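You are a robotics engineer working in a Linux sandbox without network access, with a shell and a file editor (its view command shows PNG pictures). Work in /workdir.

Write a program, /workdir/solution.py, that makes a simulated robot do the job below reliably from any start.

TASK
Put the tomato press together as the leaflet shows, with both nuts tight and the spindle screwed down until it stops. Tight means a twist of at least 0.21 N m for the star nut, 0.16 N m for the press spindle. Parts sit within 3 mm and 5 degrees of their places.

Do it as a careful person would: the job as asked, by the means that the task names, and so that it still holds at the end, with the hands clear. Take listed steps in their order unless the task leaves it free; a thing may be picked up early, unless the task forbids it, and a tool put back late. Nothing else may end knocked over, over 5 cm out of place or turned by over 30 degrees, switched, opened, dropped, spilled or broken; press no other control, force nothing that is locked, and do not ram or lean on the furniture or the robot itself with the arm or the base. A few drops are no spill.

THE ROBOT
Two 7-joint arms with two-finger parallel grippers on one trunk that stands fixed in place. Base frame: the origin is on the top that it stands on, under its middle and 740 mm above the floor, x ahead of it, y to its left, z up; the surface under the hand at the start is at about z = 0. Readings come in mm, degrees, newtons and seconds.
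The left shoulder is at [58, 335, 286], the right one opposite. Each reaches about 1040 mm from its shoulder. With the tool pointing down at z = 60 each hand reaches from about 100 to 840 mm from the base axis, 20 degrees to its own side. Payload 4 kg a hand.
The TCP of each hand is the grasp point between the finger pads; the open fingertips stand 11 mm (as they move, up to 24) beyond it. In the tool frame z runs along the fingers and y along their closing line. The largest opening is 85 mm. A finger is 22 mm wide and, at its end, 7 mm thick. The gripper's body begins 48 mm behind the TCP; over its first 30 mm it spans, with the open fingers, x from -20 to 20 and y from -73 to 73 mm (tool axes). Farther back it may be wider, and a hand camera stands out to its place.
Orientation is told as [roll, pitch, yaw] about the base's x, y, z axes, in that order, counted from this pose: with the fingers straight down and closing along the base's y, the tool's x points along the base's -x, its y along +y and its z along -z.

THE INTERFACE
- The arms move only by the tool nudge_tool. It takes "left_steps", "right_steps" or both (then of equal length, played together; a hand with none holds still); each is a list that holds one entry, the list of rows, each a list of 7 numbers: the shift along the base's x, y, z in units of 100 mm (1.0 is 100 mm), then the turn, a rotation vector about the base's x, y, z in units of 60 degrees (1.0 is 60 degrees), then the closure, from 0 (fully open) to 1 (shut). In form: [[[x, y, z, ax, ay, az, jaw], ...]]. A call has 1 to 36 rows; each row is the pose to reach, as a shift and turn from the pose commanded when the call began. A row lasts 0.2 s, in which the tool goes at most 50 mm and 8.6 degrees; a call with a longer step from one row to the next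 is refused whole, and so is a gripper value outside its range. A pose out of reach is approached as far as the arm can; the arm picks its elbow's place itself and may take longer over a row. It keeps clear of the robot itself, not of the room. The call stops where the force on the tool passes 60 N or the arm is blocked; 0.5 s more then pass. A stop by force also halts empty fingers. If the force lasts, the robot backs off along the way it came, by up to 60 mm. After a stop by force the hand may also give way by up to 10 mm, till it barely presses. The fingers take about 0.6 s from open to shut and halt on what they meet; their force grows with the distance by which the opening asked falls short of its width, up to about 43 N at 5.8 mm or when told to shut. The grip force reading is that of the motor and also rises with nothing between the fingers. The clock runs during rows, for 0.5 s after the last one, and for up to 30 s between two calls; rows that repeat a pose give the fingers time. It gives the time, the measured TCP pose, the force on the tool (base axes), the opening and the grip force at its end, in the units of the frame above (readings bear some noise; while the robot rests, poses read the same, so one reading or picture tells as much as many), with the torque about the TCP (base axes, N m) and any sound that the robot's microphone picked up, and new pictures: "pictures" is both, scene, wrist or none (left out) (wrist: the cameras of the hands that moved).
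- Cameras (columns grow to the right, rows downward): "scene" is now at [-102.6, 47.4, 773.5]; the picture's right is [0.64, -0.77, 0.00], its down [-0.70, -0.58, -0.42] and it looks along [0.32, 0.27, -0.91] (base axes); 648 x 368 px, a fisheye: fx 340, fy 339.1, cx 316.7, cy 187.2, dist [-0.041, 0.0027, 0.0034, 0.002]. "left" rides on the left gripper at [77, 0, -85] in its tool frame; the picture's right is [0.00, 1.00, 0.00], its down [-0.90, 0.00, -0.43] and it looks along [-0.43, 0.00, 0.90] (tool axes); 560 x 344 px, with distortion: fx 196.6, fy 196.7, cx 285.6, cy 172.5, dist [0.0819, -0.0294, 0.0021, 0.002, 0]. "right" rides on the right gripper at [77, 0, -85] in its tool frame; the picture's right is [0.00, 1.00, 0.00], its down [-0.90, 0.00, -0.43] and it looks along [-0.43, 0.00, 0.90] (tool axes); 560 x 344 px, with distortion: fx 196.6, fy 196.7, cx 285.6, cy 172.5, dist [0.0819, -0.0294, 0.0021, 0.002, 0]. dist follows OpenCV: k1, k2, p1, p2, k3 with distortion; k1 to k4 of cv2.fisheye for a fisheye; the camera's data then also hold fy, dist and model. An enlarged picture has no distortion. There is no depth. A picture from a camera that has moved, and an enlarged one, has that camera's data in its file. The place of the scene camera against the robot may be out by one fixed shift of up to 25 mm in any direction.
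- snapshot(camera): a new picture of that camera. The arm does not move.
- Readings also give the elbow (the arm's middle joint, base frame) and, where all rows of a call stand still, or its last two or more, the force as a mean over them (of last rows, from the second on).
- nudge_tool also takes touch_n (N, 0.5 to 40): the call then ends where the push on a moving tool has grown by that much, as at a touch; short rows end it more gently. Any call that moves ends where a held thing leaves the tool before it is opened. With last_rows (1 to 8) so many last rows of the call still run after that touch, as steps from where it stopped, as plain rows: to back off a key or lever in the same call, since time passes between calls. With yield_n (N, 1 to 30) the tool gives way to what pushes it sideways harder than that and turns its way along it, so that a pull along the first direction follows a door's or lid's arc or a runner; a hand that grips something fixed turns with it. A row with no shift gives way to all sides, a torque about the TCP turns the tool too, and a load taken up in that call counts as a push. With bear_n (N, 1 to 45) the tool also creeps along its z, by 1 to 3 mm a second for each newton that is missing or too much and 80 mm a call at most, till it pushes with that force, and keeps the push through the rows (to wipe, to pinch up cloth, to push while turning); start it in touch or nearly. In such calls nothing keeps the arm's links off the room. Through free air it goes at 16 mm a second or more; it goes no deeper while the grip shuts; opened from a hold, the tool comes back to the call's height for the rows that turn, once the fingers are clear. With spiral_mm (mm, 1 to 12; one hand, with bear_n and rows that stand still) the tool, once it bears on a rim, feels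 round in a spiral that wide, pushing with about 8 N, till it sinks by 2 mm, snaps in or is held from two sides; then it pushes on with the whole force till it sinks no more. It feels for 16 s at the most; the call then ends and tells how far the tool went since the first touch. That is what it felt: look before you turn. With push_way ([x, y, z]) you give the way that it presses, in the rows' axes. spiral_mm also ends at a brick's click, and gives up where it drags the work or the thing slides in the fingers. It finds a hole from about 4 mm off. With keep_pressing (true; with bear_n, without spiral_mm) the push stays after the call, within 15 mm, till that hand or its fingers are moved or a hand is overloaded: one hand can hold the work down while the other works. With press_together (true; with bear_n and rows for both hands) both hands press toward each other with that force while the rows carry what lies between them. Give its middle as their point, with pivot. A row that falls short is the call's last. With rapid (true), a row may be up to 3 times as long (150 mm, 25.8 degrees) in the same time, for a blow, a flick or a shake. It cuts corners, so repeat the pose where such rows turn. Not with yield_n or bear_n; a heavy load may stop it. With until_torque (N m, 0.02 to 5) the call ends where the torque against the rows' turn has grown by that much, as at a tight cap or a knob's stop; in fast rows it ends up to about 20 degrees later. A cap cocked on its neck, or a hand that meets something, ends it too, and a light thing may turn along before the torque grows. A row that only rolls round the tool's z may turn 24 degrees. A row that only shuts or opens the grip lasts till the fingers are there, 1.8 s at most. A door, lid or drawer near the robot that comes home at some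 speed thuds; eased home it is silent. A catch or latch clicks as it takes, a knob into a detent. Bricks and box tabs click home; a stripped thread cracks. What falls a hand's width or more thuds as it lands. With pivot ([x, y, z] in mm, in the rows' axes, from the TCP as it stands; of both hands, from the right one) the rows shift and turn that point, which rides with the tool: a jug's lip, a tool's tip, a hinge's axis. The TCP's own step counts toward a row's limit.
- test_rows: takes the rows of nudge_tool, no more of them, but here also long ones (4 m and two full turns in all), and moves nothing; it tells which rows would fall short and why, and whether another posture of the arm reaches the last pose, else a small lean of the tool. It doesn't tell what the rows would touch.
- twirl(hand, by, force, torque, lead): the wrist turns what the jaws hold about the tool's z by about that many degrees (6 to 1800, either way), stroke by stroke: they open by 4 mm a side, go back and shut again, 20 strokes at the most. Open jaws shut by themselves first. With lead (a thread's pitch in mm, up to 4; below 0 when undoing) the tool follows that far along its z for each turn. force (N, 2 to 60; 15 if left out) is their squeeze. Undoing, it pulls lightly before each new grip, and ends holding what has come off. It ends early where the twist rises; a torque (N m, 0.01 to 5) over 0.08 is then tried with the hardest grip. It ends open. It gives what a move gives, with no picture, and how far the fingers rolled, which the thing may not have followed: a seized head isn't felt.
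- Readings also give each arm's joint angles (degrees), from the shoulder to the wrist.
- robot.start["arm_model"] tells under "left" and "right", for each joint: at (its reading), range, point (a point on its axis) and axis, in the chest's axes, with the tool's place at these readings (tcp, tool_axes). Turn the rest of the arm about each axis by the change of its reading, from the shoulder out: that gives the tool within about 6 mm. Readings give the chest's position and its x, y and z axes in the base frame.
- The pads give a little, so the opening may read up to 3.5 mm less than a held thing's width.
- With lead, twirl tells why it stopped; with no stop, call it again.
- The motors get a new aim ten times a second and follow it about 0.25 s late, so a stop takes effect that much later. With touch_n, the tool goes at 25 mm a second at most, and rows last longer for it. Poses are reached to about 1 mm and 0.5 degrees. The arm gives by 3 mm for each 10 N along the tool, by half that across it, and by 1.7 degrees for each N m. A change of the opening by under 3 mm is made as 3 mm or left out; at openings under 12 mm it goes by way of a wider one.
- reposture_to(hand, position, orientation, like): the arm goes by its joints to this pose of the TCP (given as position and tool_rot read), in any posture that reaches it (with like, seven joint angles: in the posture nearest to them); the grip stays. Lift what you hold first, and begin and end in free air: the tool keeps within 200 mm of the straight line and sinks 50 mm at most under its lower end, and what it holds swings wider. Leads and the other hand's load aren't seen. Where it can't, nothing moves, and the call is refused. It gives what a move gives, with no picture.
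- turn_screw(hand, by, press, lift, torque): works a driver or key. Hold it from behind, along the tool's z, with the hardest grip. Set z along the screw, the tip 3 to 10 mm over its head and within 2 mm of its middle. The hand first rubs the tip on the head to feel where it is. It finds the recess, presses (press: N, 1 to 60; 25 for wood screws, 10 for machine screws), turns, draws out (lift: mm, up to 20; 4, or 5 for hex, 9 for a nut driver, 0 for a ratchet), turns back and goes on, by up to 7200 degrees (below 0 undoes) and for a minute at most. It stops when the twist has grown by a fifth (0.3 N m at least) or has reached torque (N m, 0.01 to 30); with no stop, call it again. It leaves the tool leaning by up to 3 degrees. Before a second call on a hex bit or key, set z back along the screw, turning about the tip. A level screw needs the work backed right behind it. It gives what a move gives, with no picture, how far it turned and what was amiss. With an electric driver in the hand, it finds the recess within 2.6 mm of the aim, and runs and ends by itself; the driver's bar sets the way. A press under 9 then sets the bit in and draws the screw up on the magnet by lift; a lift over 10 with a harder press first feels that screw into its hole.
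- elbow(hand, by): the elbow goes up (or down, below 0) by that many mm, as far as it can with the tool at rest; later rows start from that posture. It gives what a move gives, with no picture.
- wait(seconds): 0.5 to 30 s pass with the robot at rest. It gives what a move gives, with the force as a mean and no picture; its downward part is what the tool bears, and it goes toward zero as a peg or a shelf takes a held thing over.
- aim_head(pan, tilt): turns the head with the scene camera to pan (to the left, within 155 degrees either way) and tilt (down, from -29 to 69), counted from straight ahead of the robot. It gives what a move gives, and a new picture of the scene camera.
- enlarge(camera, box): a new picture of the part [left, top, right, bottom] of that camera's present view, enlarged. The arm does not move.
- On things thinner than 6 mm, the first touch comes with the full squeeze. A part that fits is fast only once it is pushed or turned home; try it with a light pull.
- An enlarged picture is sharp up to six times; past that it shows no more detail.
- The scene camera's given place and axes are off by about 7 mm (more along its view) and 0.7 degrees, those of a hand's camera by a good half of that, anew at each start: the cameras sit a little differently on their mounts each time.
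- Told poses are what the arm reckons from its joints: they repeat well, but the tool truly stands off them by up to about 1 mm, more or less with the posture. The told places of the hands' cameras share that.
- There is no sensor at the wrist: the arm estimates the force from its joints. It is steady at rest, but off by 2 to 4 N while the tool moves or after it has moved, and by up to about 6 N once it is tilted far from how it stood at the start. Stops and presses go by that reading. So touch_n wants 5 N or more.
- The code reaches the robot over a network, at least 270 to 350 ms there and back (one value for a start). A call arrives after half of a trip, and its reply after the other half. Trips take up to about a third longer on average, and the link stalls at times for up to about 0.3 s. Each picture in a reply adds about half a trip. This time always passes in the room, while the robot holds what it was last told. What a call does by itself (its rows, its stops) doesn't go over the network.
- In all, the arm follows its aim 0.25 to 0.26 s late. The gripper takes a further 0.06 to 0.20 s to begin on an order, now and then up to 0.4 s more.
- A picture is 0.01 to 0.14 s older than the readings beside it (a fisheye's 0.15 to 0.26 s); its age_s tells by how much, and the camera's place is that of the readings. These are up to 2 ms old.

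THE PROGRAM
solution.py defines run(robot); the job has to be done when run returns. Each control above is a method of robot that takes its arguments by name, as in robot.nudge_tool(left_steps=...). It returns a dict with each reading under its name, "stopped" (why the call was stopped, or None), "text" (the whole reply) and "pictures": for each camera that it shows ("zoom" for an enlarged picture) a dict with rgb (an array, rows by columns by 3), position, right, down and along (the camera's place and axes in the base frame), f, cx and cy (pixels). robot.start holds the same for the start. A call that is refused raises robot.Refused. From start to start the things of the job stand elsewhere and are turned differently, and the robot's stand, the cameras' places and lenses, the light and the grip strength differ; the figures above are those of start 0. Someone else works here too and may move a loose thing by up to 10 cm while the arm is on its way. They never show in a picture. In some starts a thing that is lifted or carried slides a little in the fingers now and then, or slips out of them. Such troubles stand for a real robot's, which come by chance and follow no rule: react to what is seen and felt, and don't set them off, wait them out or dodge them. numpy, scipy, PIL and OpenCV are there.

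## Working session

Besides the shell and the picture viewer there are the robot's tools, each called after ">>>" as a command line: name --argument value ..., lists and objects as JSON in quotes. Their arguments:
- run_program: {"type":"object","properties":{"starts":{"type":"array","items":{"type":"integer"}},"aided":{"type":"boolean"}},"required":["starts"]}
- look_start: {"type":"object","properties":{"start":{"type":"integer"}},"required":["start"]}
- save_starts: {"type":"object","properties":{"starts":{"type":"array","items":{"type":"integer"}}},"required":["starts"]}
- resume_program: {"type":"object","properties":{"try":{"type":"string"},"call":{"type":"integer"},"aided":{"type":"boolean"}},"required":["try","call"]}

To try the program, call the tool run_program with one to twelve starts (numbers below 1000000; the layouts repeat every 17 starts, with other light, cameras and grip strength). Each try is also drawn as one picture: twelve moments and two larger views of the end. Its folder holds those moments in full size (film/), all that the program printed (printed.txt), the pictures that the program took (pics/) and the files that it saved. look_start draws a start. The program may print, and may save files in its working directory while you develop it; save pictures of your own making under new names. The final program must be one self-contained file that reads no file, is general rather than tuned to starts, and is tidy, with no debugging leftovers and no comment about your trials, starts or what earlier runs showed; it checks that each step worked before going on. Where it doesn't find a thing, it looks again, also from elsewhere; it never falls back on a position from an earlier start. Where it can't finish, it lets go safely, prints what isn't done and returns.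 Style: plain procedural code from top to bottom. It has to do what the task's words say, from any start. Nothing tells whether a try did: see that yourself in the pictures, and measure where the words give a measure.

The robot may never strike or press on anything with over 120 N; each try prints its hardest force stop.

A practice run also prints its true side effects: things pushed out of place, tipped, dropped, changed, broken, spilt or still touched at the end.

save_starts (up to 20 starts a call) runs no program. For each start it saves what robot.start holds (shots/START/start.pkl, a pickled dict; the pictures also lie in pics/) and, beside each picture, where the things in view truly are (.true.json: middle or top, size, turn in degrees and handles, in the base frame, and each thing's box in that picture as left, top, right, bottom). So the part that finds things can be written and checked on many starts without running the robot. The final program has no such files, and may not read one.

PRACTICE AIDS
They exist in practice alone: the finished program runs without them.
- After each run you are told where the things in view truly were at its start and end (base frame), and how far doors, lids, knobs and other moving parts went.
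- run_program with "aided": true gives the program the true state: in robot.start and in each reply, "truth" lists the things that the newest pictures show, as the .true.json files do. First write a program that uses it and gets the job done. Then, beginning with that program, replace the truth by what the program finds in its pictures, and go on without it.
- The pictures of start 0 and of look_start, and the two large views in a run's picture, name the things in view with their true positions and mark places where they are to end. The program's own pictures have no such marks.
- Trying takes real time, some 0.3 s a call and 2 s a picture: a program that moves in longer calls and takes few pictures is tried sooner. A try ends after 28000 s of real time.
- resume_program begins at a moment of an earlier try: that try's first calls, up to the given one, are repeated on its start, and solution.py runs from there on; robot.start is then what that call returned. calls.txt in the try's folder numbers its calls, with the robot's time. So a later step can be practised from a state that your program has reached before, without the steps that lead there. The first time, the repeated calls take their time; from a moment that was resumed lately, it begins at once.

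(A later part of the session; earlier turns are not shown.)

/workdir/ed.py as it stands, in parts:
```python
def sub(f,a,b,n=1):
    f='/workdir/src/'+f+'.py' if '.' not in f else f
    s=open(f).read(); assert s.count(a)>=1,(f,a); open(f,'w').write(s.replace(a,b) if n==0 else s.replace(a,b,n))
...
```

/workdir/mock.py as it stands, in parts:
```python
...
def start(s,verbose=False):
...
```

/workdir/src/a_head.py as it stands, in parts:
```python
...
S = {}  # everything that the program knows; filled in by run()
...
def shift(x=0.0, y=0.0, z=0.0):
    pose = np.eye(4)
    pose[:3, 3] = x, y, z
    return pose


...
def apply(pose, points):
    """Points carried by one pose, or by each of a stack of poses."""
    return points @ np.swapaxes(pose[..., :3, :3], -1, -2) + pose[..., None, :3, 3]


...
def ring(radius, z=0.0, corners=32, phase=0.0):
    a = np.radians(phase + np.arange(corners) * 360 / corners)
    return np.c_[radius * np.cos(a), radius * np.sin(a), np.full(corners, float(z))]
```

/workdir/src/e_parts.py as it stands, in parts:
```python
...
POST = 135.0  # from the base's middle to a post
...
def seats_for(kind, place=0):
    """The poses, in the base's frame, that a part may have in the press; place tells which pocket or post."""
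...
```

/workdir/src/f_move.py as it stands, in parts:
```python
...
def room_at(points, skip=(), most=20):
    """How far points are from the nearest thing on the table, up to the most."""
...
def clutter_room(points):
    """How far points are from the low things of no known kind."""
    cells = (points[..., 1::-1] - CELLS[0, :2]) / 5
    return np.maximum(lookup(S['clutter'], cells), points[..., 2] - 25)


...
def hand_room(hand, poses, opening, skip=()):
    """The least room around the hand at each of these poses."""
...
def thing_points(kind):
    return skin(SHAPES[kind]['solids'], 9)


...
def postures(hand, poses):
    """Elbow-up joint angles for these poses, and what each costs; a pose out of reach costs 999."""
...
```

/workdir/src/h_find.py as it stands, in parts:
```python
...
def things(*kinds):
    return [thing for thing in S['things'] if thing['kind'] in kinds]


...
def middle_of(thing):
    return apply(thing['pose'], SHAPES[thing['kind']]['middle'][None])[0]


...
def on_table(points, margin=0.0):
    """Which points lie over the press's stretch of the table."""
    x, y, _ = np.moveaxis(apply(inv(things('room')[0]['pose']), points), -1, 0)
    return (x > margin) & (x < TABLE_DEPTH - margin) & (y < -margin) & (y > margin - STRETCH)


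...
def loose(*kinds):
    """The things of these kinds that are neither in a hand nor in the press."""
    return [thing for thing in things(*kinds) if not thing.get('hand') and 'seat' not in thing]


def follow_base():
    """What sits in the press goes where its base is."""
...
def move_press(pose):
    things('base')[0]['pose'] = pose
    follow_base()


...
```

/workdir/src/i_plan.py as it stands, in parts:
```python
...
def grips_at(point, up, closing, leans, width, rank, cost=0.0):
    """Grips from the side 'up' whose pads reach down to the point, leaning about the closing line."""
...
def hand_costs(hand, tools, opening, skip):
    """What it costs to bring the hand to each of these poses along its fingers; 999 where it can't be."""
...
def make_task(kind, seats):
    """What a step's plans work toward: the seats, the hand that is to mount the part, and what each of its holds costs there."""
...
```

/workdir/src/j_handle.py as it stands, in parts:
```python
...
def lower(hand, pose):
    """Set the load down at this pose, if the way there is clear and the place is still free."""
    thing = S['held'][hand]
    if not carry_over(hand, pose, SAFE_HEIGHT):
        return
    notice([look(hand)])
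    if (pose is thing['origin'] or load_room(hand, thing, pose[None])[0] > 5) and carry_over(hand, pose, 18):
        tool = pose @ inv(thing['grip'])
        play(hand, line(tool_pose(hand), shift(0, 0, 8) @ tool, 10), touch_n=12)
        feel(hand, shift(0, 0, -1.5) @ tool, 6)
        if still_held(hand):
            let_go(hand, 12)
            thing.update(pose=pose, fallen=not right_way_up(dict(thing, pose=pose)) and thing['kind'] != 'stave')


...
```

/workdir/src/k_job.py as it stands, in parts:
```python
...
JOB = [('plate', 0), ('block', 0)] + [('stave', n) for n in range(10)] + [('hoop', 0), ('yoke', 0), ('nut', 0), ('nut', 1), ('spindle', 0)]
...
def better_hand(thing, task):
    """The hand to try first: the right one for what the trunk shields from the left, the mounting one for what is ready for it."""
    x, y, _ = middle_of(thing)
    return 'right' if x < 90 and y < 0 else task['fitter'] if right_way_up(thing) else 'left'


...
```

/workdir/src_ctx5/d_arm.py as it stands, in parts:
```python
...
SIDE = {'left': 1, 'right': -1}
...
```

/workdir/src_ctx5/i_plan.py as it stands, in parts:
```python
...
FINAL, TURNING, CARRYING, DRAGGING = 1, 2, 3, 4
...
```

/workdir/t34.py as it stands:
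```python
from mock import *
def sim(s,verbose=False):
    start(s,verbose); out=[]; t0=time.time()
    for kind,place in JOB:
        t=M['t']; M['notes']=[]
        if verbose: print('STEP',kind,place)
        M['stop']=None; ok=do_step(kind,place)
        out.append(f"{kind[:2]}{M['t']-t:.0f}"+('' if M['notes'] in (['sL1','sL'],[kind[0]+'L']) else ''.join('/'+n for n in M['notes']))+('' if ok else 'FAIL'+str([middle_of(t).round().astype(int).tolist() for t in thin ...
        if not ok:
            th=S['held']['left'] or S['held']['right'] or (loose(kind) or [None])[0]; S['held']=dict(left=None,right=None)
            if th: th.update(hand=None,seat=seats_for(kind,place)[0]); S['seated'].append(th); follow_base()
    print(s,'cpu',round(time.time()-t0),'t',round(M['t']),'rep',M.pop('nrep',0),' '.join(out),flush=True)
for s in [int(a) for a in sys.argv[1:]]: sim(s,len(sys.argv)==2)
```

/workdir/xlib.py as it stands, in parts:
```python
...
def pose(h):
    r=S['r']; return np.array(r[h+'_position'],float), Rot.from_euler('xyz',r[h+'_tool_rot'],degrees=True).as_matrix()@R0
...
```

```bash
cd /workdir; cat src/h_find.py
```

```text
# ---------------------------------------------------------------- finding things

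def things(*kinds):
    return [thing for thing in S['things'] if thing['kind'] in kinds]


def press_pose():
    return things('base')[0]['pose']


def middle_of(thing):
    return apply(thing['pose'], SHAPES[thing['kind']]['middle'][None])[0]


def blocks_of(some):
    return [(SHAPES[thing['kind']]['solids'], thing['pose']) for thing in some]


def on_table(points, margin=0.0):
    """Which points lie over the press's stretch of the table."""
    x, y, _ = np.moveaxis(apply(inv(things('room')[0]['pose']), points), -1, 0)
    return (x > margin) & (x < TABLE_DEPTH - margin) & (y < -margin) & (y > margin - STRETCH)


def learn_table_tone(views):
    """The table's tone in each hand's camera, from the patch in front of the trunk."""
    patch = grid(span(80, 300, 10), span(-200, 450, 10), [0])
    for hand in {view['hand'] for view in views}:
        seen = [lookup(view['tone'], project(view, patch[in_sight(view, patch)])[0]) for view in views if view['hand'] == hand]
        S['table'][hand] = np.median(np.vstack(seen), 0)


def sort_colours(view):
    """Give each pixel a colour by how its tone differs from the table's."""
    tone = cv2.GaussianBlur(view['tone'], (0, 0), 0.7) - S['table'][view['hand']].astype(np.float32)
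    for reach in (0.05, 0.03):
        plain = (np.abs(tone[::3, ::3, 1:]).max(2) < reach) & (np.abs(tone[::3, ::3, 0]) < 0.7) & (view['open'][::3, ::3] > 0)
        if plain.mean() > 0.06:
            tone -= np.median(tone[::3, ::3][plain], 0)
    bright, red, yellow = np.moveaxis(tone, 2, 0)
    grey = np.abs(red) + np.abs(yellow) < 0.085
    weight = (grey & (view['open'] > 0) & (np.abs(bright) < 0.5))[::4, ::4].astype(np.float32)
    around = cv2.GaussianBlur(weight * bright[::4, ::4], (0, 0), 12) / (cv2.GaussianBlur(weight, (0, 0), 12) + 0.05)
    dim = (bright < cv2.resize(np.minimum(around, 0), bright.shape[::-1]) - 0.3) & (red + yellow < 0.03)
    blue = red + yellow < -0.085
    wood = (yellow + 0.25 * bright > 0.185) & (bright > -0.55) & (red > 0.06)
    view['colour'] = np.select([(red > 0.3) & (yellow < 0.5 * red - 0.08), wood, (yellow > 0.055) & (red > 0.06),
                                (blue & (bright < -0.05)) | dim, blue | (bright > 0.3), grey],
                               [RED, WOOD, BROWN, DARK, PALE, TABLE], OTHER).astype(np.uint8)


def match(kind, pose, shifts, views, step):
    """How well edges and colours bear out a thing at the pose, moved by each of the shifts, to within a step."""
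    shape, total, weight = SHAPES[kind], 0.0, 0.0
    for view in views:
        edges, shown = edge_scores(shape, pose, shifts, view, step / max(grain(view, apply(pose, shape['middle'][None])[0]), 0.1))
        total, weight = total + edges * colour_scores(shape, pose, shifts, view) * shown, weight + shown
    return total / (weight + 0.25)


def close_in(kind, pose, views, reach):
    """The best pose within reach of this one, moved and turned on the table."""
    middle = apply(pose, SHAPES[kind]['middle'][None])[0]
    shifts = grid(span(-reach, reach, reach / 4), span(-reach, reach, reach / 4), [0])
    turns = np.degrees(reach / SHAPES[kind]['radius']) * np.array([0, -0.3, 0.3, -0.6, 0.6, -1, 1])
    poses = [shift(*middle) @ turn(Z, a) @ shift(*-middle) @ pose for a in turns[:1 if looks_round(kind, pose) else 7]]
    scores = np.array([match(kind, turned, shifts, views, reach / 3) for turned in poses])
    best = np.unravel_index(scores.argmax(), scores.shape)
    return shift(*shifts[best[1]]) @ poses[best[0]], scores.max()


def looks_round(kind, pose):
    return kind in ROUND and lean(pose) < 10


def sweep(kind, rests, places, views, step):
    """For each place on the table, the best of these resting poses and its score."""
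    scores = np.zeros((len(rests), len(places)))
    tiles = np.floor(places[:, :2] / max(0.45 * views[0]['eye'][2], 2 * SHAPES[kind]['radius'])) @ [1, 1000]
    for part in (tiles == key for key in np.unique(tiles)):
        middle = places[part].mean(0)
        facing = [view for view in views if in_sight(view, places[part] + 10 * Z).any() or kind == 'leaflet']
        for n, rest in enumerate(rests if facing else []):
            scores[n, part] = match(kind, shift(*middle) @ rest, places[part] - middle, facing, step)
    poses = np.array(rests)[scores.argmax(0)]
    poses[:, :3, 3] += places
    return poses, scores.max(0)


def find_room(views):
    """The table with the wall at its end and the railing along its front, from where its colour shows."""
    seen = np.zeros(len(CELLS), np.uint8)
    for view in views:
        seen |= at_cells(view, (view['colour'] == TABLE) & view['open'])
    cells = CELLS[cv2.morphologyEx(seen.reshape(MAP_SIZE, -1), cv2.MORPH_OPEN, np.ones((9, 9), np.uint8)).ravel() > 0]
    rears, best = np.arange(-400, 1, 3), (0, 0, 0)
    for yaw in span(-90, 45, 0.5):
        across = np.sort(cells @ turn(Z, yaw)[:3, 0])
        counts = np.searchsorted(across, rears + TABLE_DEPTH - 10) - np.searchsorted(across, rears + 10)
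        best = max(best, (counts.max(), yaw, rears[counts.argmax()]))
    pose = turn(Z, best[1]) @ shift(best[2])
    local = apply(inv(pose), cells)
    pose = pose @ shift(0, np.percentile(local[(local[:, 0] > 100) & (local[:, 0] < 500), 1], 99.7) + 5)
    return dict(kind='room', pose=fit(SHAPES['room'], pose, views, [10, 10, 0, 0, 0, 1], reaches=(14, 8, 5, 3))[0])


def at_cells(view, mask):
    """Which cells of the table's map show within this mask."""
    pixels, depth = project(view, CELLS)
    return (lookup(255 * mask.astype(np.uint8), pixels) == 255) & (depth > 50) & (depth < 1000)


def find_leaflets(views):
    room = things('room')[0]['pose']
    places = apply(room, grid(span(400, 700, 20), span(-2000, -200, 20), [0]))
    poses, scores = sweep('leaflet', [turn(Z, heading(room[:, 0]) + a) for a in span(-15, 15, 5)], places, views, 18)
    found = []
    for _ in range(2):
        pose, score = close_in('leaflet', close_in('leaflet', poses[scores.argmax()], views, 24)[0], views, 8)
        scores[distance(poses, pose) < 420] = 0
        log('leaflet', round(score, 2), pose[:2, 3], heading(pose[:, 0]))  #dev
        if score > 0.22:
            found.append(dict(kind='leaflet', pose=fit(SHAPES['leaflet'], pose, views, [4, 4, 0, 0, 0, 1], reaches=(6, 4, 3))[0]))
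    return found


def neighbours(thing):
    """The things that may hide a part of this one."""
    return [other for other in S['things'] if other is not thing and other['kind'] != 'room'
            and np.linalg.norm(middle_of(other) - middle_of(thing)) < SHAPES[other['kind']]['radius'] + SHAPES[thing['kind']]['radius'] + 130]


def shown_spots(thing, view):
    """The thing's spots that face the camera, their colours, and which of them nothing hides."""
    points, colours = facing_spots(SHAPES[thing['kind']], thing['pose'], view)
    shown = in_sight(view, points)
    for solids, pose in blocks_of(neighbours(thing) + [thing]) if shown.any() else []:
        shown[shown] = ~hidden(solids, pose, view['eye'], points[shown] + 1.5 * unit(view['eye'] - points[shown]))
    return points, colours, shown


def colours_seen(thing, view):
    """How much of a thing is in sight, and which shares of that have its own colour and the table's."""
    points, colours, shown = shown_spots(thing, view)
    if not shown.any():
        return 0.0, 0.0, 0.0
    columns, rows = np.round(project(view, points[shown])[0]).astype(int).T
    found = view['colour'][rows, columns]
    return shown.mean(), np.mean(found & colours[shown] > 0), np.mean(found == TABLE)


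def levelled(thing, view):
    """The nearest pose in which a part rests on the bare table, with its middle at the same place in the view."""
    kind, pose = thing['kind'], thing['pose']
    spins = np.arange(0, 360, dict(stave=90, yoke=180).get(kind, 5))
    ups = np.array([(pose @ turn(Z, spin) @ turn(X, -tilt))[:3, 2] for spin, tilt in grid(spins, TOPPLED[kind])])
    up = ups[ups[:, 2].argmax()]
    rest = resting(kind, turn(unit(np.cross(up, Z)), np.degrees(np.arccos(min(up[2], 1)))) @ pose)
    place = ground(view, project(view, middle_of(thing)[None])[0], middle_of(dict(thing, pose=rest))[2])[0]
    return shift(*place[:2]) @ rest


def best_view(thing, views):
    """The view that shows a thing in most detail, and its blur there: a pixel's size, counted larger if a part is hidden."""
    blurs = [max(grain(view, middle_of(thing)), 0.2) / max(np.r_[shown_spots(thing, view)[2], 0].mean(), 1e-3) ** 2 for view in views]
    return views[np.argmin(blurs)], min(blurs)


def spout_first(pose, views):
    """This pose of the base or its opposite: the one with the spout where red has shown, till staves are in the press."""
    body = [solid for n, solid in enumerate(SHAPES['base']['solids']) if n != 2]
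    for view in views if len(S['seated']) < 3 else []:
        for side in (1, -1):
            spots = apply(pose, side * grid([-5, 0, 5], [-100, -104, -108], [0]) + 27 * Z)
            pixels = project(view, spots)[0]
            shown = in_sight(view, spots) & ~hidden(body, pose, view['eye'], ground(view, pixels))
            red, bare = (lookup(np.uint8(view['colour'] == colour), pixels)[shown].sum() for colour in (RED, TABLE))
            S['spout'] = S['spout'] - side * pose[:3, 1] * (float(red) - bare) / max(grain(view, spots[0]), 1)
    return pose @ turn(Z, 180 * (S['spout'] @ pose[:3, 1] > 0))


def settle(thing, views, reach):
    """Fit a thing to the best of the views. Returns whether edges and colours there bear it out."""
    kind, shape = thing['kind'], SHAPES[thing['kind']]
    view, thing['blur'] = best_view(thing, views)
    fine = max(0.8, 0.6 * grain(view, middle_of(thing)))
    options = dict(others=blocks_of(neighbours(thing)), reaches=np.geomspace(max(reach, 2 * fine), fine, 5))
    may_lean = kind == 'stave' or thing.get('fallen')
    pose = levelled(thing, view) if may_lean else thing['pose']
    pose, support = fit(shape, pose, [view], [5, 5, 0, 0, 0, 0 if looks_round(kind, pose) else 5],
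                        frame=inv(pose) @ shift(*middle_of(dict(thing, pose=pose))), **options)
    if may_lean:
        free, free_support = fit(shape, thing['pose'], [view], [6, 6, 6, 8, 8, 8], frame=shift(*shape['middle']), **options)
        sunk = room_at(apply(pose, thing_points(kind)), [thing]).min() < -3.5
        raised = apply(free, shape['middle'][None])[0, 2] > apply(pose, shape['middle'][None])[0, 2] + 2 + 2 * fine
        if free_support > support + (-0.05 if sunk else 0.08) and raised:
            pose, support = free, free_support
    thing['pose'] = spout_first(pose, views) if kind == 'base' and support > 0.35 else pose
    shown, own, bare = colours_seen(thing, view)
    thing.update(support=support, likeness=support * own)
    log('   fit', kind, middle_of(thing), 'tilt %.1f blur %.2f support %.2f shown %.2f own %.2f bare %.2f' % (tilt_of(pose), thing['blur'], support, shown, own, bare))  #dev
    return support > 0.35 and support * own > 0.33 and own > 0.65 and shown > 0.2


def explain(view, some):
    """Close the pixels that these things account for."""
    for thing in some:
        own = np.bitwise_or.reduce(SHAPES[thing['kind']]['spot_colours']) if thing['kind'] in COUNTS else 255
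        size = 1 + int(np.clip(1.5 / grain(view, middle_of(thing)), 1, 6)) + 4 * (thing['kind'] not in COUNTS)
        view['open'] = view['open'] & ~(covered(view, blocks_of([thing]), size) & ((view['colour'] != WOOD) | (own & WOOD > 0)))


def blobs(view, colour):
    """The open pixels of a colour, without those in thin streaks."""
    size = 3 + 2 * int(1.2 * view['f'] / view['eye'][2])
    return np.argwhere(cv2.erode((view['colour'] & colour > 0) * view['open'], np.ones((size, size), np.uint8)))[:, ::-1]


def search_step(kind):
    return np.clip(SHAPES[kind]['radius'] / 10, 3.5, 9)


def guesses(kind, rests, propped, rest_of):
    """Poses that a thing may have where its colour shows, with their scores; it has a propped pose only next to another thing."""
    colour, anchor, period = SIGNS[kind]
    radius, step = SHAPES[kind]['radius'], search_step(kind)
    poses, scores = [np.zeros((0, 4, 4))], [np.zeros(0)]
    signs = [blobs(view, colour) for view in rest_of]
    for n, rest in enumerate(rests + propped):
        x, y, z = apply(rest, np.array([anchor], float))[0]
        places = np.vstack([ground(view, pixels, z) for view, pixels in zip(rest_of, signs)])
        places = np.unique(np.round(places[on_table(places, 5)] / step) @ [1, 1j, 0]) * step
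        places = np.c_[places.real, places.imag, 0 * places.real]
        if n >= len(rests) and len(places):
            places = places[room_at(places + z * Z, most=radius + 20) < radius + 10]
        if len(places) > 3:
            yaws = [0] if looks_round(kind, rest) else span(0, 360 if propped else period, np.degrees(1.6 * step / radius))[1:]
            found = sweep(kind, [turn(Z, a) @ shift(-x, -y) @ rest for a in yaws], places, rest_of, step)
            poses, scores = poses + [found[0]], scores + [found[1]]
    return np.vstack(poses), np.concatenate(scores)


def discover(kind, views, rest_of):
    """Search what is left of the views for more things of a kind."""
    anchor, step = np.array([SIGNS[kind][1]], float), search_step(kind)
    poses, scores = guesses(kind, [resting(kind, turn(X, tilt), support) for tilt, support in RESTS.get(kind, [(0, 0)])], [], rest_of)
    for _ in range(3 * COUNTS[kind] + 1):
        if not len(scores) or scores.max() < 0.1 or len(things(kind)) >= COUNTS[kind]:
            break
        guess = poses[scores.argmax()]
        scores[(distance(poses, guess) < 3 * step) & (angle(poses, guess) < 25)] = 0
        pose, score = close_in(kind, guess, rest_of, step)
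        thing = dict(kind=kind, pose=pose)
        if score > 0.15 and settle(thing, views, step):
            log('   new', kind, 'score %.2f' % score)  #dev
            S['things'].append(thing)
            points = apply(poses, anchor)[:, 0]
            before = np.sum([in_sight(view, points) for view in rest_of], 0)
            for view in rest_of:
                explain(view, [thing])
            scores *= np.sum([in_sight(view, points) for view in rest_of], 0) > 0.5 * before


def unexplained_on_press(view):
    """Like unexplained, but the press stays open, and only those of its edges count that its parts don't account for."""
    press = things('base') + S['seated']
    rest = {key: value for key, value in view.items() if isinstance(key, str)}
    rest['open'] = unexplained(view)['open'] | view['open'] & covered(view, blocks_of(press), 6)
    rest['fresh'] = np.ones(view['open'].shape, np.uint8)
    for thing in press:
        shape, width = SHAPES[thing['kind']], 2 + int(2 / grain(view, middle_of(thing)))
        index = shown_edges(shape, thing['pose'], view, blocks_of(neighbours(thing)), 2000)
        ends = [project(view, apply(thing['pose'], shape['points'][index] + mm * shape['along'][index]))[0] for mm in (-2, 2)]
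        cv2.polylines(rest['fresh'], np.round(np.stack(ends, 1)).astype(np.int32), False, 0, width)
    explain(rest, loose('stave', 'plate', 'block'))
    return rest


def discover_fallen(kind, views):
    """Search the views for parts of a kind that may lie in any way, on the table or on other things."""
    step, rest_of = search_step(kind), [unexplained_on_press(view) for view in views]
    rests = [turn(X, tilt) for tilt in TOPPLED[kind]] + [turn(Y, 90)] * (kind == 'stave')
    if kind == 'yoke':
        propped = [turn(Y, pitch) @ turn(X, roll) for pitch, roll in grid(span(0, 24, 6), span(-90, 90, 30))]
    elif kind == 'stave':
        propped = [turn(X, tilt) @ turn(Z, spin) for tilt, spin in grid(span(6, 90, 12), span(0, 150, 30))]
    else:
        propped = [turn(X, tilt) for tilt in span(0, 180, 15)]
    poses, scores = guesses(kind, [resting(kind, rest) for rest in rests],
                            [resting(kind, rest, support) for rest in propped for support in (0, 28, 70, 115)], rest_of)
    best = np.argsort(-scores)[:3000]
    poses, scores = poses[best], scores[best]
    if len(best):
        scores *= np.percentile(room_at(apply(poses, thing_points(kind)[::3])), 15, axis=1) > -4
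    found = []
    while len(scores) and scores.max() > 0.1 and len(found) < 30:
        thing = dict(kind=kind, pose=close_in(kind, poses[scores.argmax()], rest_of, step)[0], fallen=True)
        scores[(distance(poses, poses[scores.argmax()]) < 3 * step) & (angle(poses, poses[scores.argmax()]) < 20)] = 0
        likely = settle(thing, views, step) and settle(thing, views, step / 2) and thing['support'] > 0.5
        found.append((likely * thing['likeness'] * match(kind, thing['pose'], np.zeros((1, 3)), rest_of, 1.5)[0], thing))
        log('      cand', found[-1][0] * 100)  #dev
    for score, thing in sorted(found, key=lambda each: -each[0]):
        points = apply(thing['pose'], thing_points(kind))
        if (score > 0.1 and len(things(kind)) < COUNTS[kind] and np.percentile(room_at(points), 5) > -3
                and max(in_sight(view, points).mean() for view in rest_of) > 0.6):
            log('   fallen', kind, middle_of(thing), tilt_of(thing['pose']), '%.2f %.2f' % (thing['support'], score), check(thing))  #dev
            S['things'].append(thing)
            for view in rest_of:
                explain(view, [thing])


def unexplained(view):
    """A copy of the view in which only the table, and what is on it but not yet known, is open."""
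    rest = dict(view, open=view['open'] & covered(view, [([cuboid(4, TABLE_DEPTH - 4, -1900, -2, 0, 1)], things('room')[0]['pose'])]))
    explain(rest, [thing for thing in S['things'] if thing['kind'] != 'room'])
    return rest


def forget(thing):
    S['things'] = [other for other in S['things'] if other is not thing]


def known(thing):
    return any(other is thing for other in S['things'])


def loose(*kinds):
    """The things of these kinds that are neither in a hand nor in the press."""
    return [thing for thing in things(*kinds) if not thing.get('hand') and 'seat' not in thing]


def follow_base():
    """What sits in the press goes where its base is."""
    S['things'] = [thing for thing in S['things'] if 'seat' not in thing]
    for base in things('base'):
        for thing in S['seated']:
            thing['pose'] = base['pose'] @ thing['seat']
        S['things'] += S['seated']


def move_press(pose):
    things('base')[0]['pose'] = pose
    follow_base()


def recheck(views, wanted):
    """Fit the loose things anew where the views cast doubt on them or show them better, and forget those that they don't bear out.

    Returns the forgotten things that may be there all the same.
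    """
    unsure = []
    for thing in sorted(loose(*COUNTS), key=lambda thing: -middle_of(thing)[2]):
        view, blur = best_view(thing, views)
        shown, own, bare = colours_seen(thing, view)
        before = dict(thing)
        doubt = (blur < 0.8 * thing['blur'] or bare > 0.15 or own < 0.6) and not (thing['kind'] == 'base' and S['seated'])
        if shown < 0.25 or not (thing is wanted or doubt):
            continue
        borne_out = bare < 0.6 and (settle(thing, [view], np.clip(3 * thing['blur'], 3, 9)) or thing['support'] > 0.7 + bare / 3)
        if not borne_out or thing is wanted and thing.get('fallen') and thing['support'] < 0.55:
            thing.update(before)
            if blur < 2.5 or bare > 0.6:
                log('   gone', thing['kind'], middle_of(thing), 'shown %.2f own %.2f bare %.2f' % (shown, own, bare))  #dev
                forget(thing)
                unsure += [thing] * int(bare < 0.45 and thing is not wanted)
    return unsure


def notice(views, wanted=None, fallen=None):
    """Bring the things up to date with these views; the wanted one is fitted anew in any case, and one kind may have fallen."""
    for view in views:
        sort_colours(view)
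    unsure = recheck(views, wanted)
    kept = list(S['things'])
    follow_base()
    if not things('base'):
        discover('base', views, [unexplained(view) for view in views])
        follow_base()
    if fallen and len(things(fallen)) < COUNTS[fallen]:
        discover_fallen(fallen, views)
    missing = [kind for kind in COUNTS if len(things(kind)) < COUNTS[kind] and kind != 'base' and (things('base') or not S['seated'])]
    rest_of = [unexplained(view) for view in views] if missing else []
    for kind in missing:
        discover(kind, views, rest_of)
    for thing in unsure:
        new = [other for other in things(thing['kind']) if all(other is not old for old in kept)]
        if len(things(thing['kind'])) < COUNTS[thing['kind']] and all(np.linalg.norm(middle_of(other) - middle_of(thing)) > 45 for other in new):
            S['things'].append(thing)
            kept.append(thing)
    follow_base()


def map_clutter(views):
    """How far each cell of the table's map is from what else lies about."""
    strange, bare = np.zeros((2, len(CELLS)), bool)
    for view in views:
        rest = unexplained(view)
        strange |= at_cells(rest, (rest['colour'] & (PALE | BROWN | OTHER) > 0) & rest['open'])
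        bare |= at_cells(view, (view['colour'] == TABLE) & view['open'])
    clutter = cv2.morphologyEx((strange & ~bare).reshape(MAP_SIZE, -1).astype(np.uint8), cv2.MORPH_OPEN, np.ones((3, 3), np.uint8))
    S['clutter'] = 5 * cv2.distanceTransform(1 - clutter, cv2.DIST_L2, 3) - 12
```

```bash
cd /workdir; python3 t34.py 4 2>&1 | head -70; cat devrun.py x4.py build.py
```

```text
   NO way_by_rows right [ 72. 380. 430.   0.  -5.   0.] [-30. 270. 430.   0.  -0.  -0.] [66.  6. -7. 78.  1. 91. -1.] [-31.  -6.  -0.  89.  -0.  96.   0.] [None, np.float64(430.0)]
57   by joints 2 [66.  6. -7. 78.  1. 91. -1.] [-31.  -6.  -0.  89.  -0.  96.   0.]
   NO way_by_rows left [ 39. 400. 430.  -0.  -0. 141.] [ 88. 430. 430.  -0. -25.  -0.] [ -20.   12.   26.   71.   -5.   98. -135.] [-89.  -2.  -0.  91.  -0.  66.   0.] [None, np.float64(430.0)]
64   by joints 2 [ -20.   12.   26.   71.   -5.   98. -135.] [-89.  -2.  -0.  91.  -0.  66.   0.]
   NO way_by_rows left [ 48. 430. 430.  -0. -25.  -0.] [  8. 380. 430.  -0. -15.  -0.] [-70.  -2. -21.  91.  -1.  66.   1.] [-9. -2. -0. 88. -0. 79.  0.] [None, np.float64(430.00001626610776)]
79   by joints 2 [-70.  -2. -21.  91.  -1.  66.   1.] [-9. -2. -0. 88. -0. 79.  0.]
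STEP plate 0
40  task left 2.3
   NO way_by_rows right [-30. 270. 430.  -0.  -0.   0.] [ 130.  316.  155.  -20.    3. -100.] [-31.  -6.  -0.  89.  -0.  96.   0.] [ 155.   20.   11.  119.   19.   51. -128.] [None, np.float64(429.99906297911184)]
   NO way_by_joints right [-31.  -6.  -0.  89.  -0.  96.   0.] [ 155.   20.   11.  119.   19.   51. -128.]
45   by joints None [-31.  -6.  -0.  89.  -0.  96.   0.] [ 155.   20.   11.  119.   19.   51. -128.]
   NO travel right [ 130.  316.  155.  -20.    3. -100.] [ 155.   20.   11.  119.   19.   51. -128.]
   NO go_over right [127. 314.  50. -20.   2. -97.] 128.0 40.0
45  task left 2.3
   NO way_by_rows right [-30. 270. 430.  -0.  -0.   0.] [130. 316. 155. -20.   3.  80.] [-31.  -6.  -0.  89.  -0.  96.   0.] [155.  20.  11. 119.  19.  51.  52.] [None, np.float64(429.99906297911184)]
45   by joints 4 [-31.  -6.  -0.  89.  -0.  96.   0.] [155.  20.  11. 119.  19.  51.  52.]
61  pick plate right [-124.7  -76.8   33. ] aim 1 lean 20.0 open 43 
64   feel  [ 0. -0.  0.] [0. 0. 0.]
65   gap 32 [0. 0. 0.] [ 0. -0.  0.]
67   lifted 32 [0. 0. 0.] [0.0, 0.0, 0.0]
77   feel  [ 0. -0.  0.] [0. 0. 0.]
80  task left 2.3
   NO way_by_rows right [134. 520. 153. -19.   5.  76.] [-30. 270. 430.   0.  -0.  -0.] [150.  42.  11.  78.  12.  68.  63.] [-31.  -6.  -0.  89.  -0.  96.   0.] [None, np.float64(430.0)]
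80   by joints 5 [150.  47.  11.  82.  12.  60.  61.] [-31.  -6.  -0.  89.  -0.  96.   0.]
   NO way_by_rows left [ 60. 330. 430.   0.  -0.   0.] [-141.  457.  155.   -2.   20.    6.] [-36.   2.  25.  82.  -1.  96.   1.] [140.  43.  -0.  76.  -2.  82.  -4.] [None, np.float64(429.99990362975547)]
98   by joints 5 [-36.   2.  25.  82.  -1.  96.   1.] [140.  43.  -0.  76.  -2.  82.  -4.]
118  pick plate left [-281.4   56.1   33. ] aim None lean 20.0 open 43 
121   feel  [0. 0. 0.] [0. 0. 0.]
122   gap 32 [0. 0. 0.] [0. 0. 0.]
123   lifted 32 [0. 0. 0.] [0.0, 0.0, 0.0]
   NO way_by_rows left [-141.  443.  178.   -2.   20.    6.] [-29. 234. 178.   0.  20.  -1.] [140.  40.  -0.  77.  -2.  83.  -4.] [ 28.  16.  -0. 119.   0.  65.   1.] [None, np.float64(178.07000755115945), 200, 270, 350, 430]
123   by joints 5 [140.  46.  -0.  83.  -2.  71.  -4.] [ 28.  16.  -0. 119.   0.  65.   1.]
148   feel  [-0.  0.  0.] [0. 0. 0.]
153   feel  [-0.  0.  0.] [0. 0. 0.]
153   seat height -6.0
155   sits [0. 0. 0.] 0.0 support 1.00  
STEP block 0
155  task left 0.4
   NO way_by_rows left [-29. 248. 153.   0.  20.  -1.] [ 60. 330. 430.   0.  -0.  -0.] [ 28.  20.  -0. 118.   0.  61.   0.] [-60.   2.  -0.  82.   0.  96.   0.] [None, np.float64(430.0)]
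155   by joints 2 [ 29.  27.  -0. 122.   1.  51.   0.] [-60.   2.  -0.  82.   0.  96.   0.]
   NO way_by_rows right [-30. 270. 430.  -0.  -0.   0.] [111. 126. 152. -25.  31.  39.] [-31.  -6.  -0.  89.  -0.  96.   0.] [134.  24.  -1. 130.  11.  66.   7.] [None, np.float64(429.99906297911184)]
163   by joints 4 [-31.  -6.  -0.  89.  -0.  96.   0.] [134.  24.  -1. 130.  11.  66.   7.]
179  pick block right [  46.2 -230.2   22.4] aim 1 lean 40.0 open 51 
182   feel  [-0.  -0.   0.1] [0. 0. 0.]
183   gap 40 [0. 0. 0.] [-0.  -0.   0.1]
185   lifted 40 [0. 0. 0.] [0.0, 0.0, 0.0]
   NO way_by_rows right [102. 107. 163. -30.  27.  48.] [132. 520. 163. -34.  21.  58.] [133.  20.   0. 134.  12.  66.   8.] [151.  58.  11.  54.  19.  98.  45.] [None, np.float64(162.55725960061378), 200, 270, 350, 430]
   NO way_by_joints right [133.  20.   0. 134.  12.  66.   8.] [151.  58.  11.  54.  19.  98.  45.]
185   by joints None [134.  36.   1. 138.  14.  45.   3.] [151.  58.  11.  54.  19.  98.  45.]
   NO travel right [132. 520. 163. -34.  21.  58.] [151.  58.  11.  54.  19.  98.  45.]
   NO go_over right [132. 520.  35. -34.  21.  58.] 128.0
   NO way_by_rows right [102. 107. 163. -30.  27.  48.] [141. 459. 163. -20.  35.  29.] [133.  20.   0. 134.  12.  66.   8.] [152.  56.   5.  56.  10. 105.  22.] [None, np.float64(162.55725960061378), 200, 270, 350, 430]
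185   by joints 2 [134.  36.   1. 138.  14.  45.   3.] [152.  56.   5.  56.  10. 105.  22.]
198   feel  [ 0. -0.  0.] [0. 0. 0.]
201  task left 0.4
   NO way_by_rows right [142. 482. 151. -19.  35.  28.] [ 140.  451.  149.    0.   -0. -135.] [152.  61.   5.  48.  10. 108.  22.] [ 140.   29.   -0.   99.    0.   52. -135.] [None, np.float64(151.05771998437126), 200, 270, 350, 430]
201   by joints 1 [152.  67.   5.  51.   9.  99.  20.] [ 140.   29.   -0.   99.    0.   52. -135.]
214  pick block right [-286.   -40.5   22.4] aim 1 lean 0.0 open 51 
216   feel  [ 0. -0.  0.] [0. 0. 0.]
218   gap 40 [0. 0. 0.] [ 0. -0.  0.]
219   lifted 40 [0. 0. 0.] [0.0, 0.0, 0.0]
228   feel  [ 0. -0.  0.] [0. 0. 0.]
231  task left 0.4
236  pick block right [-286.   -40.5   22.4] aim 1 lean 0.0 open 51 
239   feel  [ 0. -0.  0.] [0. 0. 0.]
240   gap 40 [0. 0. 0.] [ 0. -0.  0.]
242   lifted 40 [0. 0. 0.] [0.0, 0.0, 0.0]
251   feel  [ 0. -0.  0.] [0. 0. 0.]
253  task left 0.4
259  pick block right [-286.   -40.5   22.4] aim 1 lean 0.0 open 51 
import pickle,time,sys
NAMES={'basket stave':'stave','basket hoop':'hoop','press base':'base','press yoke':'yoke','pressing plate':'plate','star nut':'nut','thrust block':'block'}
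def log(*a):
    open('log.txt','a').write('%.0f '%S['read']['t']+' '.join(str(np.round(x,1)) if isinstance(x,(float,np.ndarray,np.floating)) else str(x) for x in a).replace('\n',' | ')+'\n')
def truths():
    t=S.get('truth') or []
    return t['things'] if isinstance(t,dict) else t
def check(thing):
    c=[t for t in truths() if NAMES.get(t['name'])==thing['kind']]
    if not c: return ''
    t=min(c,key=lambda t:np.linalg.norm(np.array(t['centre'])-middle_of(thing)))
    return 'TRUE-est %s yaw %s tilt %s z %s'%(np.round(np.array(t['centre'])-middle_of(thing),1),t['yaw'],t['tilt'],t['foot_top_z'])
def keep(hand,reply):
    S['truth']=reply.get('truth'); picture=reply['pictures']['zoom']
    p=dict(picture,hand=hand,gap=gap(hand),tool=tool_pose(hand),tag=sys._getframe(2).f_code.co_name,t=S['read']['t'],camera=S['camera'][hand],keys=[k for k in reply],q={h:joints(h) for h in SIDE},
           things=[{k:v for k,v in t.items() if k!='bounds'} for t in S['things']],truth=truths(),table=S['table'])
    p['rgb']=cv2.imencode('.png',p['rgb'])[1]
    S['npic']=S.get('npic',-1)+1; log('    pic',S['npic'],p['tag'])
    pickle.dump(p,open('views.pkl','ab'))
BASES={0: [209.0, 643.0], 1: [393.0, 300.0], 2: [322.0, 300.0], 3: [393.0, 229.0], 4: [252.0, 229.0], 5: [266.0, 540.0], 6: [274.0, 492.0], 7: [393.0, 300.0], 8: [266.0, 490.0], 9: [266.0, 590.0], 10: [193.0, 593.0], 11: [266.0, 490.0], 12: [266.0, 590.0], 13: [100.0, 606.0], 14: [266.0, 590.0], 15: [322.0, 300.0], 16: [393.0, 300.0]}
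def layout(robot):
    t=robot.start['truth']; t=t['things'] if isinstance(t,dict) else t
    c=[x['centre'][:2] for x in t if x['name']=='press base'][0]
    return min(BASES,key=lambda s:np.linalg.norm(np.array(BASES[s])-c))
class Late(BaseException): pass
_command=command
def command(name,**k):
    if S['read']['t']>LIMIT: raise Late()
    return _command(name,**k)
LIMIT=1950
def run(robot):
    import traceback
    try:
        begin(robot)
        for kind,place in JOB:
            log('STEP',kind,place,'cpu',round(time.process_time()))
            try: ok=do_step(kind,place)
            except Exception: log(traceback.format_exc()); ok=False
            if not ok:
                print('FAIL',kind,place); log('FAIL',kind,place)
                if S['held']['left'] or S['held']['right'] or kind=='yoke': break
        park(S['active'])
    except Late: print('late')
"""build.py [FILE]: src/*.py (+ devrun.py + FILE) -> solution.py;  build.py final: strip dev lines"""
import sys,glob,re
a=sys.argv[1] if len(sys.argv)>1 else None
s=''.join(open(f).read() for f in sorted(glob.glob('/workdir/src/*.py')))
if a=='final': s=''.join(l for l in s.splitlines(True) if not l.rstrip().endswith('#dev'))
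else: s+='\n'+open('/workdir/devrun.py').read()+(open(a).read() if a else '')
compile(s,'solution.py','exec'); open('/workdir/solution.py','w').write(s); print(len(s.splitlines()),'lines')
```

```bash
cd /workdir; cat ed.py; python3 - <<'E'
from ed import *
sub('src/j_handle.py',"thing.update(pose=pose, fallen=not right_way_up","thing.update(pose=pose, placed=pose is not thing['origin'], fallen=not right_way_up")
sub('src/k_job.py',"""    return 'right' if x < 90 and y < 0 else task""","""    return 'right' if x < 90 and y < 0 and not thing.get('placed') else task""")
E
cat > t54.py <<'E'
from mock import *
start(6)
for kind,place in JOB:
    if kind=='nut': break
    th=loose(kind)[0]; th.update(seat=seats_for(kind,place)[0]); S['seated'].append(th); follow_base()
base=things('base')[0]; pose=base['pose']; press=[base]+S['seated']
print(pose.round(2))
for t in S['things']:
    if 'seat' not in t: print(t['kind'],middle_of(t).round())
seats=seats_for('nut',0); print((pose@seats[0])[:3,3], make_task('nut',seats)['cost'], make_task('nut',seats_for('nut',1))['cost'])
grips = [grip for side in (1, -1) for grip in grips_at(np.array([side * POST, 0, 1.5]), Z, Y, side * np.array([45, 55, 65]), 44.8, DRAGGING)]
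holds = np.array([grip['pose'] for grip in grips])
for h in holds: print(h[:3,3].round(1),h[:3,2].round(2),h[:3,1].round(2))
for hand in SIDE: print(hand,hand_costs(hand,pose@holds,58,[]).round(1),hand_room(hand,pose@holds,58).round(1),postures(hand,pose@holds)[1].round(1))
for length in (46,80,120):
    for slide in ring(length,0,16):
        path = np.array([shift(*part * slide) @ pose for part in (0.25, 0.5, 0.75, 1)])
        points = apply(path, thing_points('base'))
        r=(on_table(points, 10).all(), room_at(points, press).min().round(1), clutter_room(points).min().round(1))
        move_press(path[-1]); c=make_task('nut',seats)['cost']; move_press(pose)
        print(slide[:2].round(),r,round(c,1))
E
python3 t54.py
```

```text
def sub(f,a,b,n=1):
    f='/workdir/src/'+f+'.py' if '.' not in f else f
    s=open(f).read(); assert s.count(a)>=1,(f,a); open(f,'w').write(s.replace(a,b) if n==0 else s.replace(a,b,n))
def redo(f,name,text):
    """replace the top-level function 'name' in file f by text"""
    import re
    f='/workdir/src/'+f+'.py'; s=open(f).read(); a=s.index('def '+name+'(')
    m=re.search(r'\n\n\n(?=\S)',s[a:]); b=a+m.start()+1 if m else len(s)
    open(f,'w').write(s[:a]+text.strip('\n')+'\n'+s[b:])
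[[ -1.    -0.02   0.   273.92]
 [  0.02  -1.    -0.   480.9 ]
 [  0.    -0.     1.     0.  ]
 [  0.     0.     0.     1.  ]]
room [-93.  19. 950.]
trunk [-59.   0. 425.]
column [ 60. 330. 150.]
column [  60. -330.  150.]
leaflet [ 516. -488.  140.]
leaflet [594. 533. 140.]
base [274. 492.  56.]
rack [212. 801.  13.]
holder [345. 133.  18.]
spindle [445.  67.  18.]
nut [131. 265.  11.]
nut [234. 118.  11.]
[138.96 483.94 109.  ] 1998.0086369766364 0.09668868617219183
[145.    0.   24.9] [-0.71  0.   -0.71] [0. 1. 0.]
[146.6   0.   23.2] [-0.82  0.   -0.57] [0. 1. 0.]
[147.8   0.   20.8] [-0.91  0.   -0.42] [0. 1. 0.]
[145.    0.   24.9] [-0.71  0.   -0.71] [-0. -1. -0.]
[146.6   0.   23.2] [-0.82  0.   -0.57] [-0. -1. -0.]
[147.8   0.   20.8] [-0.91  0.   -0.42] [-0. -1. -0.]
[-145.     0.    24.9] [ 0.71  0.   -0.71] [0. 1. 0.]
[-146.6    0.    23.2] [ 0.82  0.   -0.57] [0. 1. 0.]
[-147.8    0.    20.8] [ 0.91  0.   -0.42] [0. 1. 0.]
[-145.     0.    24.9] [ 0.71  0.   -0.71] [-0. -1. -0.]
[-146.6    0.    23.2] [ 0.82  0.   -0.57] [-0. -1. -0.]
[-147.8    0.    20.8] [ 0.91  0.   -0.42] [-0. -1. -0.]
left [999.6 999.6 999.6 999.6 999.  999.  999.  999.  999.  999.  999.  999. ] [  6.6   6.6   6.6   6.6 -11.2 -33.9 -56.5 -62.1 -65.9 -32.2 -57.  -65.9] [999.  999.  999.  999.    0.9   0.6 999.  999.  999.  999.  999.  999. ]
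right [999.6 999.6 999.6 999.6 999.  999.  999.  999.  999.  999.  999.  999. ] [  6.6   6.6   6.6   6.6 -11.2 -33.9 -56.5 -62.1 -65.9 -32.2 -57.  -65.9] [999. 999. 999. 999. 999. 999. 999. 999. 999. 999. 999. 999.]
[46.  0.] (np.True_, np.float32(20.0), np.float64(475.2)) 999.9
[42. 18.] (np.True_, np.float32(20.0), np.float64(479.2)) 1.8
[33. 33.] (np.True_, np.float32(20.0), np.float64(481.8)) 1.7
[18. 42.] (np.True_, np.float32(20.0), np.float64(484.2)) 1.7
[ 0. 46.] (np.True_, np.float32(20.0), np.float64(485.0)) 1.7
[-18.  42.] (np.True_, np.float32(20.0), np.float64(484.2)) 1.8
[-33.  33.] (np.True_, np.float32(20.0), np.float64(481.8)) 1998.0
[-42.  18.] (np.True_, np.float32(20.0), np.float64(478.2)) 1998.0
[-46.   0.] (np.True_, np.float32(20.0), np.float64(474.0)) 1998.0
[-42. -18.] (np.True_, np.float32(20.0), np.float64(460.4)) 1998.0
[-33. -33.] (np.True_, np.float32(20.0), np.float64(444.6)) 1998.4
[-18. -42.] (np.True_, np.float32(20.0), np.float64(433.7)) 1998.5
[ -0. -46.] (np.True_, np.float32(20.0), np.float64(430.1)) 1998.2
[ 18. -42.] (np.True_, np.float32(20.0), np.float64(435.3)) 1998.0
[ 33. -33.] (np.True_, np.float32(20.0), np.float64(446.7)) 1998.0
[ 42. -18.] (np.True_, np.float32(20.0), np.float64(464.9)) 1998.0
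[80.  0.] (np.True_, np.float32(-6.3), np.float64(476.4)) 1.7
[74. 31.] (np.True_, np.float32(-0.5), np.float64(483.5)) 1.5
[57. 57.] (np.True_, np.float32(12.0), np.float64(488.6)) 1.4
[31. 74.] (np.True_, np.float32(20.0), np.float64(491.6)) 1.3
[ 0. 80.] (np.True_, np.float32(3.7), np.float64(493.1)) 1.4
[-31.  74.] (np.True_, np.float32(9.6), np.float64(491.6)) 1.5
[-57.  57.] (np.True_, np.float32(20.0), np.float64(487.6)) 1.8
[-74.  31.] (np.True_, np.float32(20.0), np.float64(482.0)) 1998.1
[-80.   0.] (np.True_, np.float32(20.0), np.float64(474.9)) 1998.0
[-74. -31.] (np.True_, np.float32(20.0), np.float64(460.0)) 1998.1
[-57. -57.] (np.True_, np.float32(20.0), np.float64(428.4)) 1998.0
[-31. -74.] (np.True_, np.float32(18.9), np.float64(405.1)) 1998.0
[ -0. -80.] (np.True_, np.float32(20.0), np.float64(397.6)) 1998.1
[ 31. -74.] (np.True_, np.float32(20.0), np.float64(407.0)) 1998.1
[ 57. -57.] (np.True_, np.float32(10.4), np.float64(433.7)) 1998.1
[ 74. -31.] (np.True_, np.float32(-1.4), np.float64(465.0)) 1000.0
[120.   0.] (np.True_, np.float32(-23.7), np.float64(477.6)) 1.4
[111.  46.] (np.True_, np.float32(-18.8), np.float64(488.5)) 1.1
[85. 85.] (np.True_, np.float32(-6.8), np.float64(496.7)) 1.0
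[ 46. 111.] (np.True_, np.float32(11.3), np.float64(501.6)) 0.9
[  0. 120.] (np.True_, np.float32(-8.6), np.float64(502.7)) 1.0
[-46. 111.] (np.True_, np.float32(-10.5), np.float64(500.6)) 1.2
[-85.  85.] (np.True_, np.float32(-1.5), np.float64(495.0)) 1.5
[-111.   46.] (np.True_, np.float32(20.0), np.float64(486.7)) 999.9
[-120.    0.] (np.True_, np.float32(20.0), np.float64(475.6)) 1998.0
[-111.  -46.] (np.True_, np.float32(9.7), np.float64(460.1)) 1998.0
[-85. -85.] (np.True_, np.float32(0.2), np.float64(412.7)) 1998.0
[ -46. -111.] (np.True_, np.float32(-13.6), np.float64(372.7)) 1998.0
[  -0. -120.] (np.True_, np.float32(18.0), np.float64(359.4)) 1998.0
[  46. -111.] (np.True_, np.float32(20.0), np.float64(377.5)) 1998.2
[ 85. -85.] (np.True_, np.float32(-8.6), np.float64(418.4)) 1998.1
[111. -46.] (np.True_, np.float32(-20.2), np.float64(465.4)) 1.7
```

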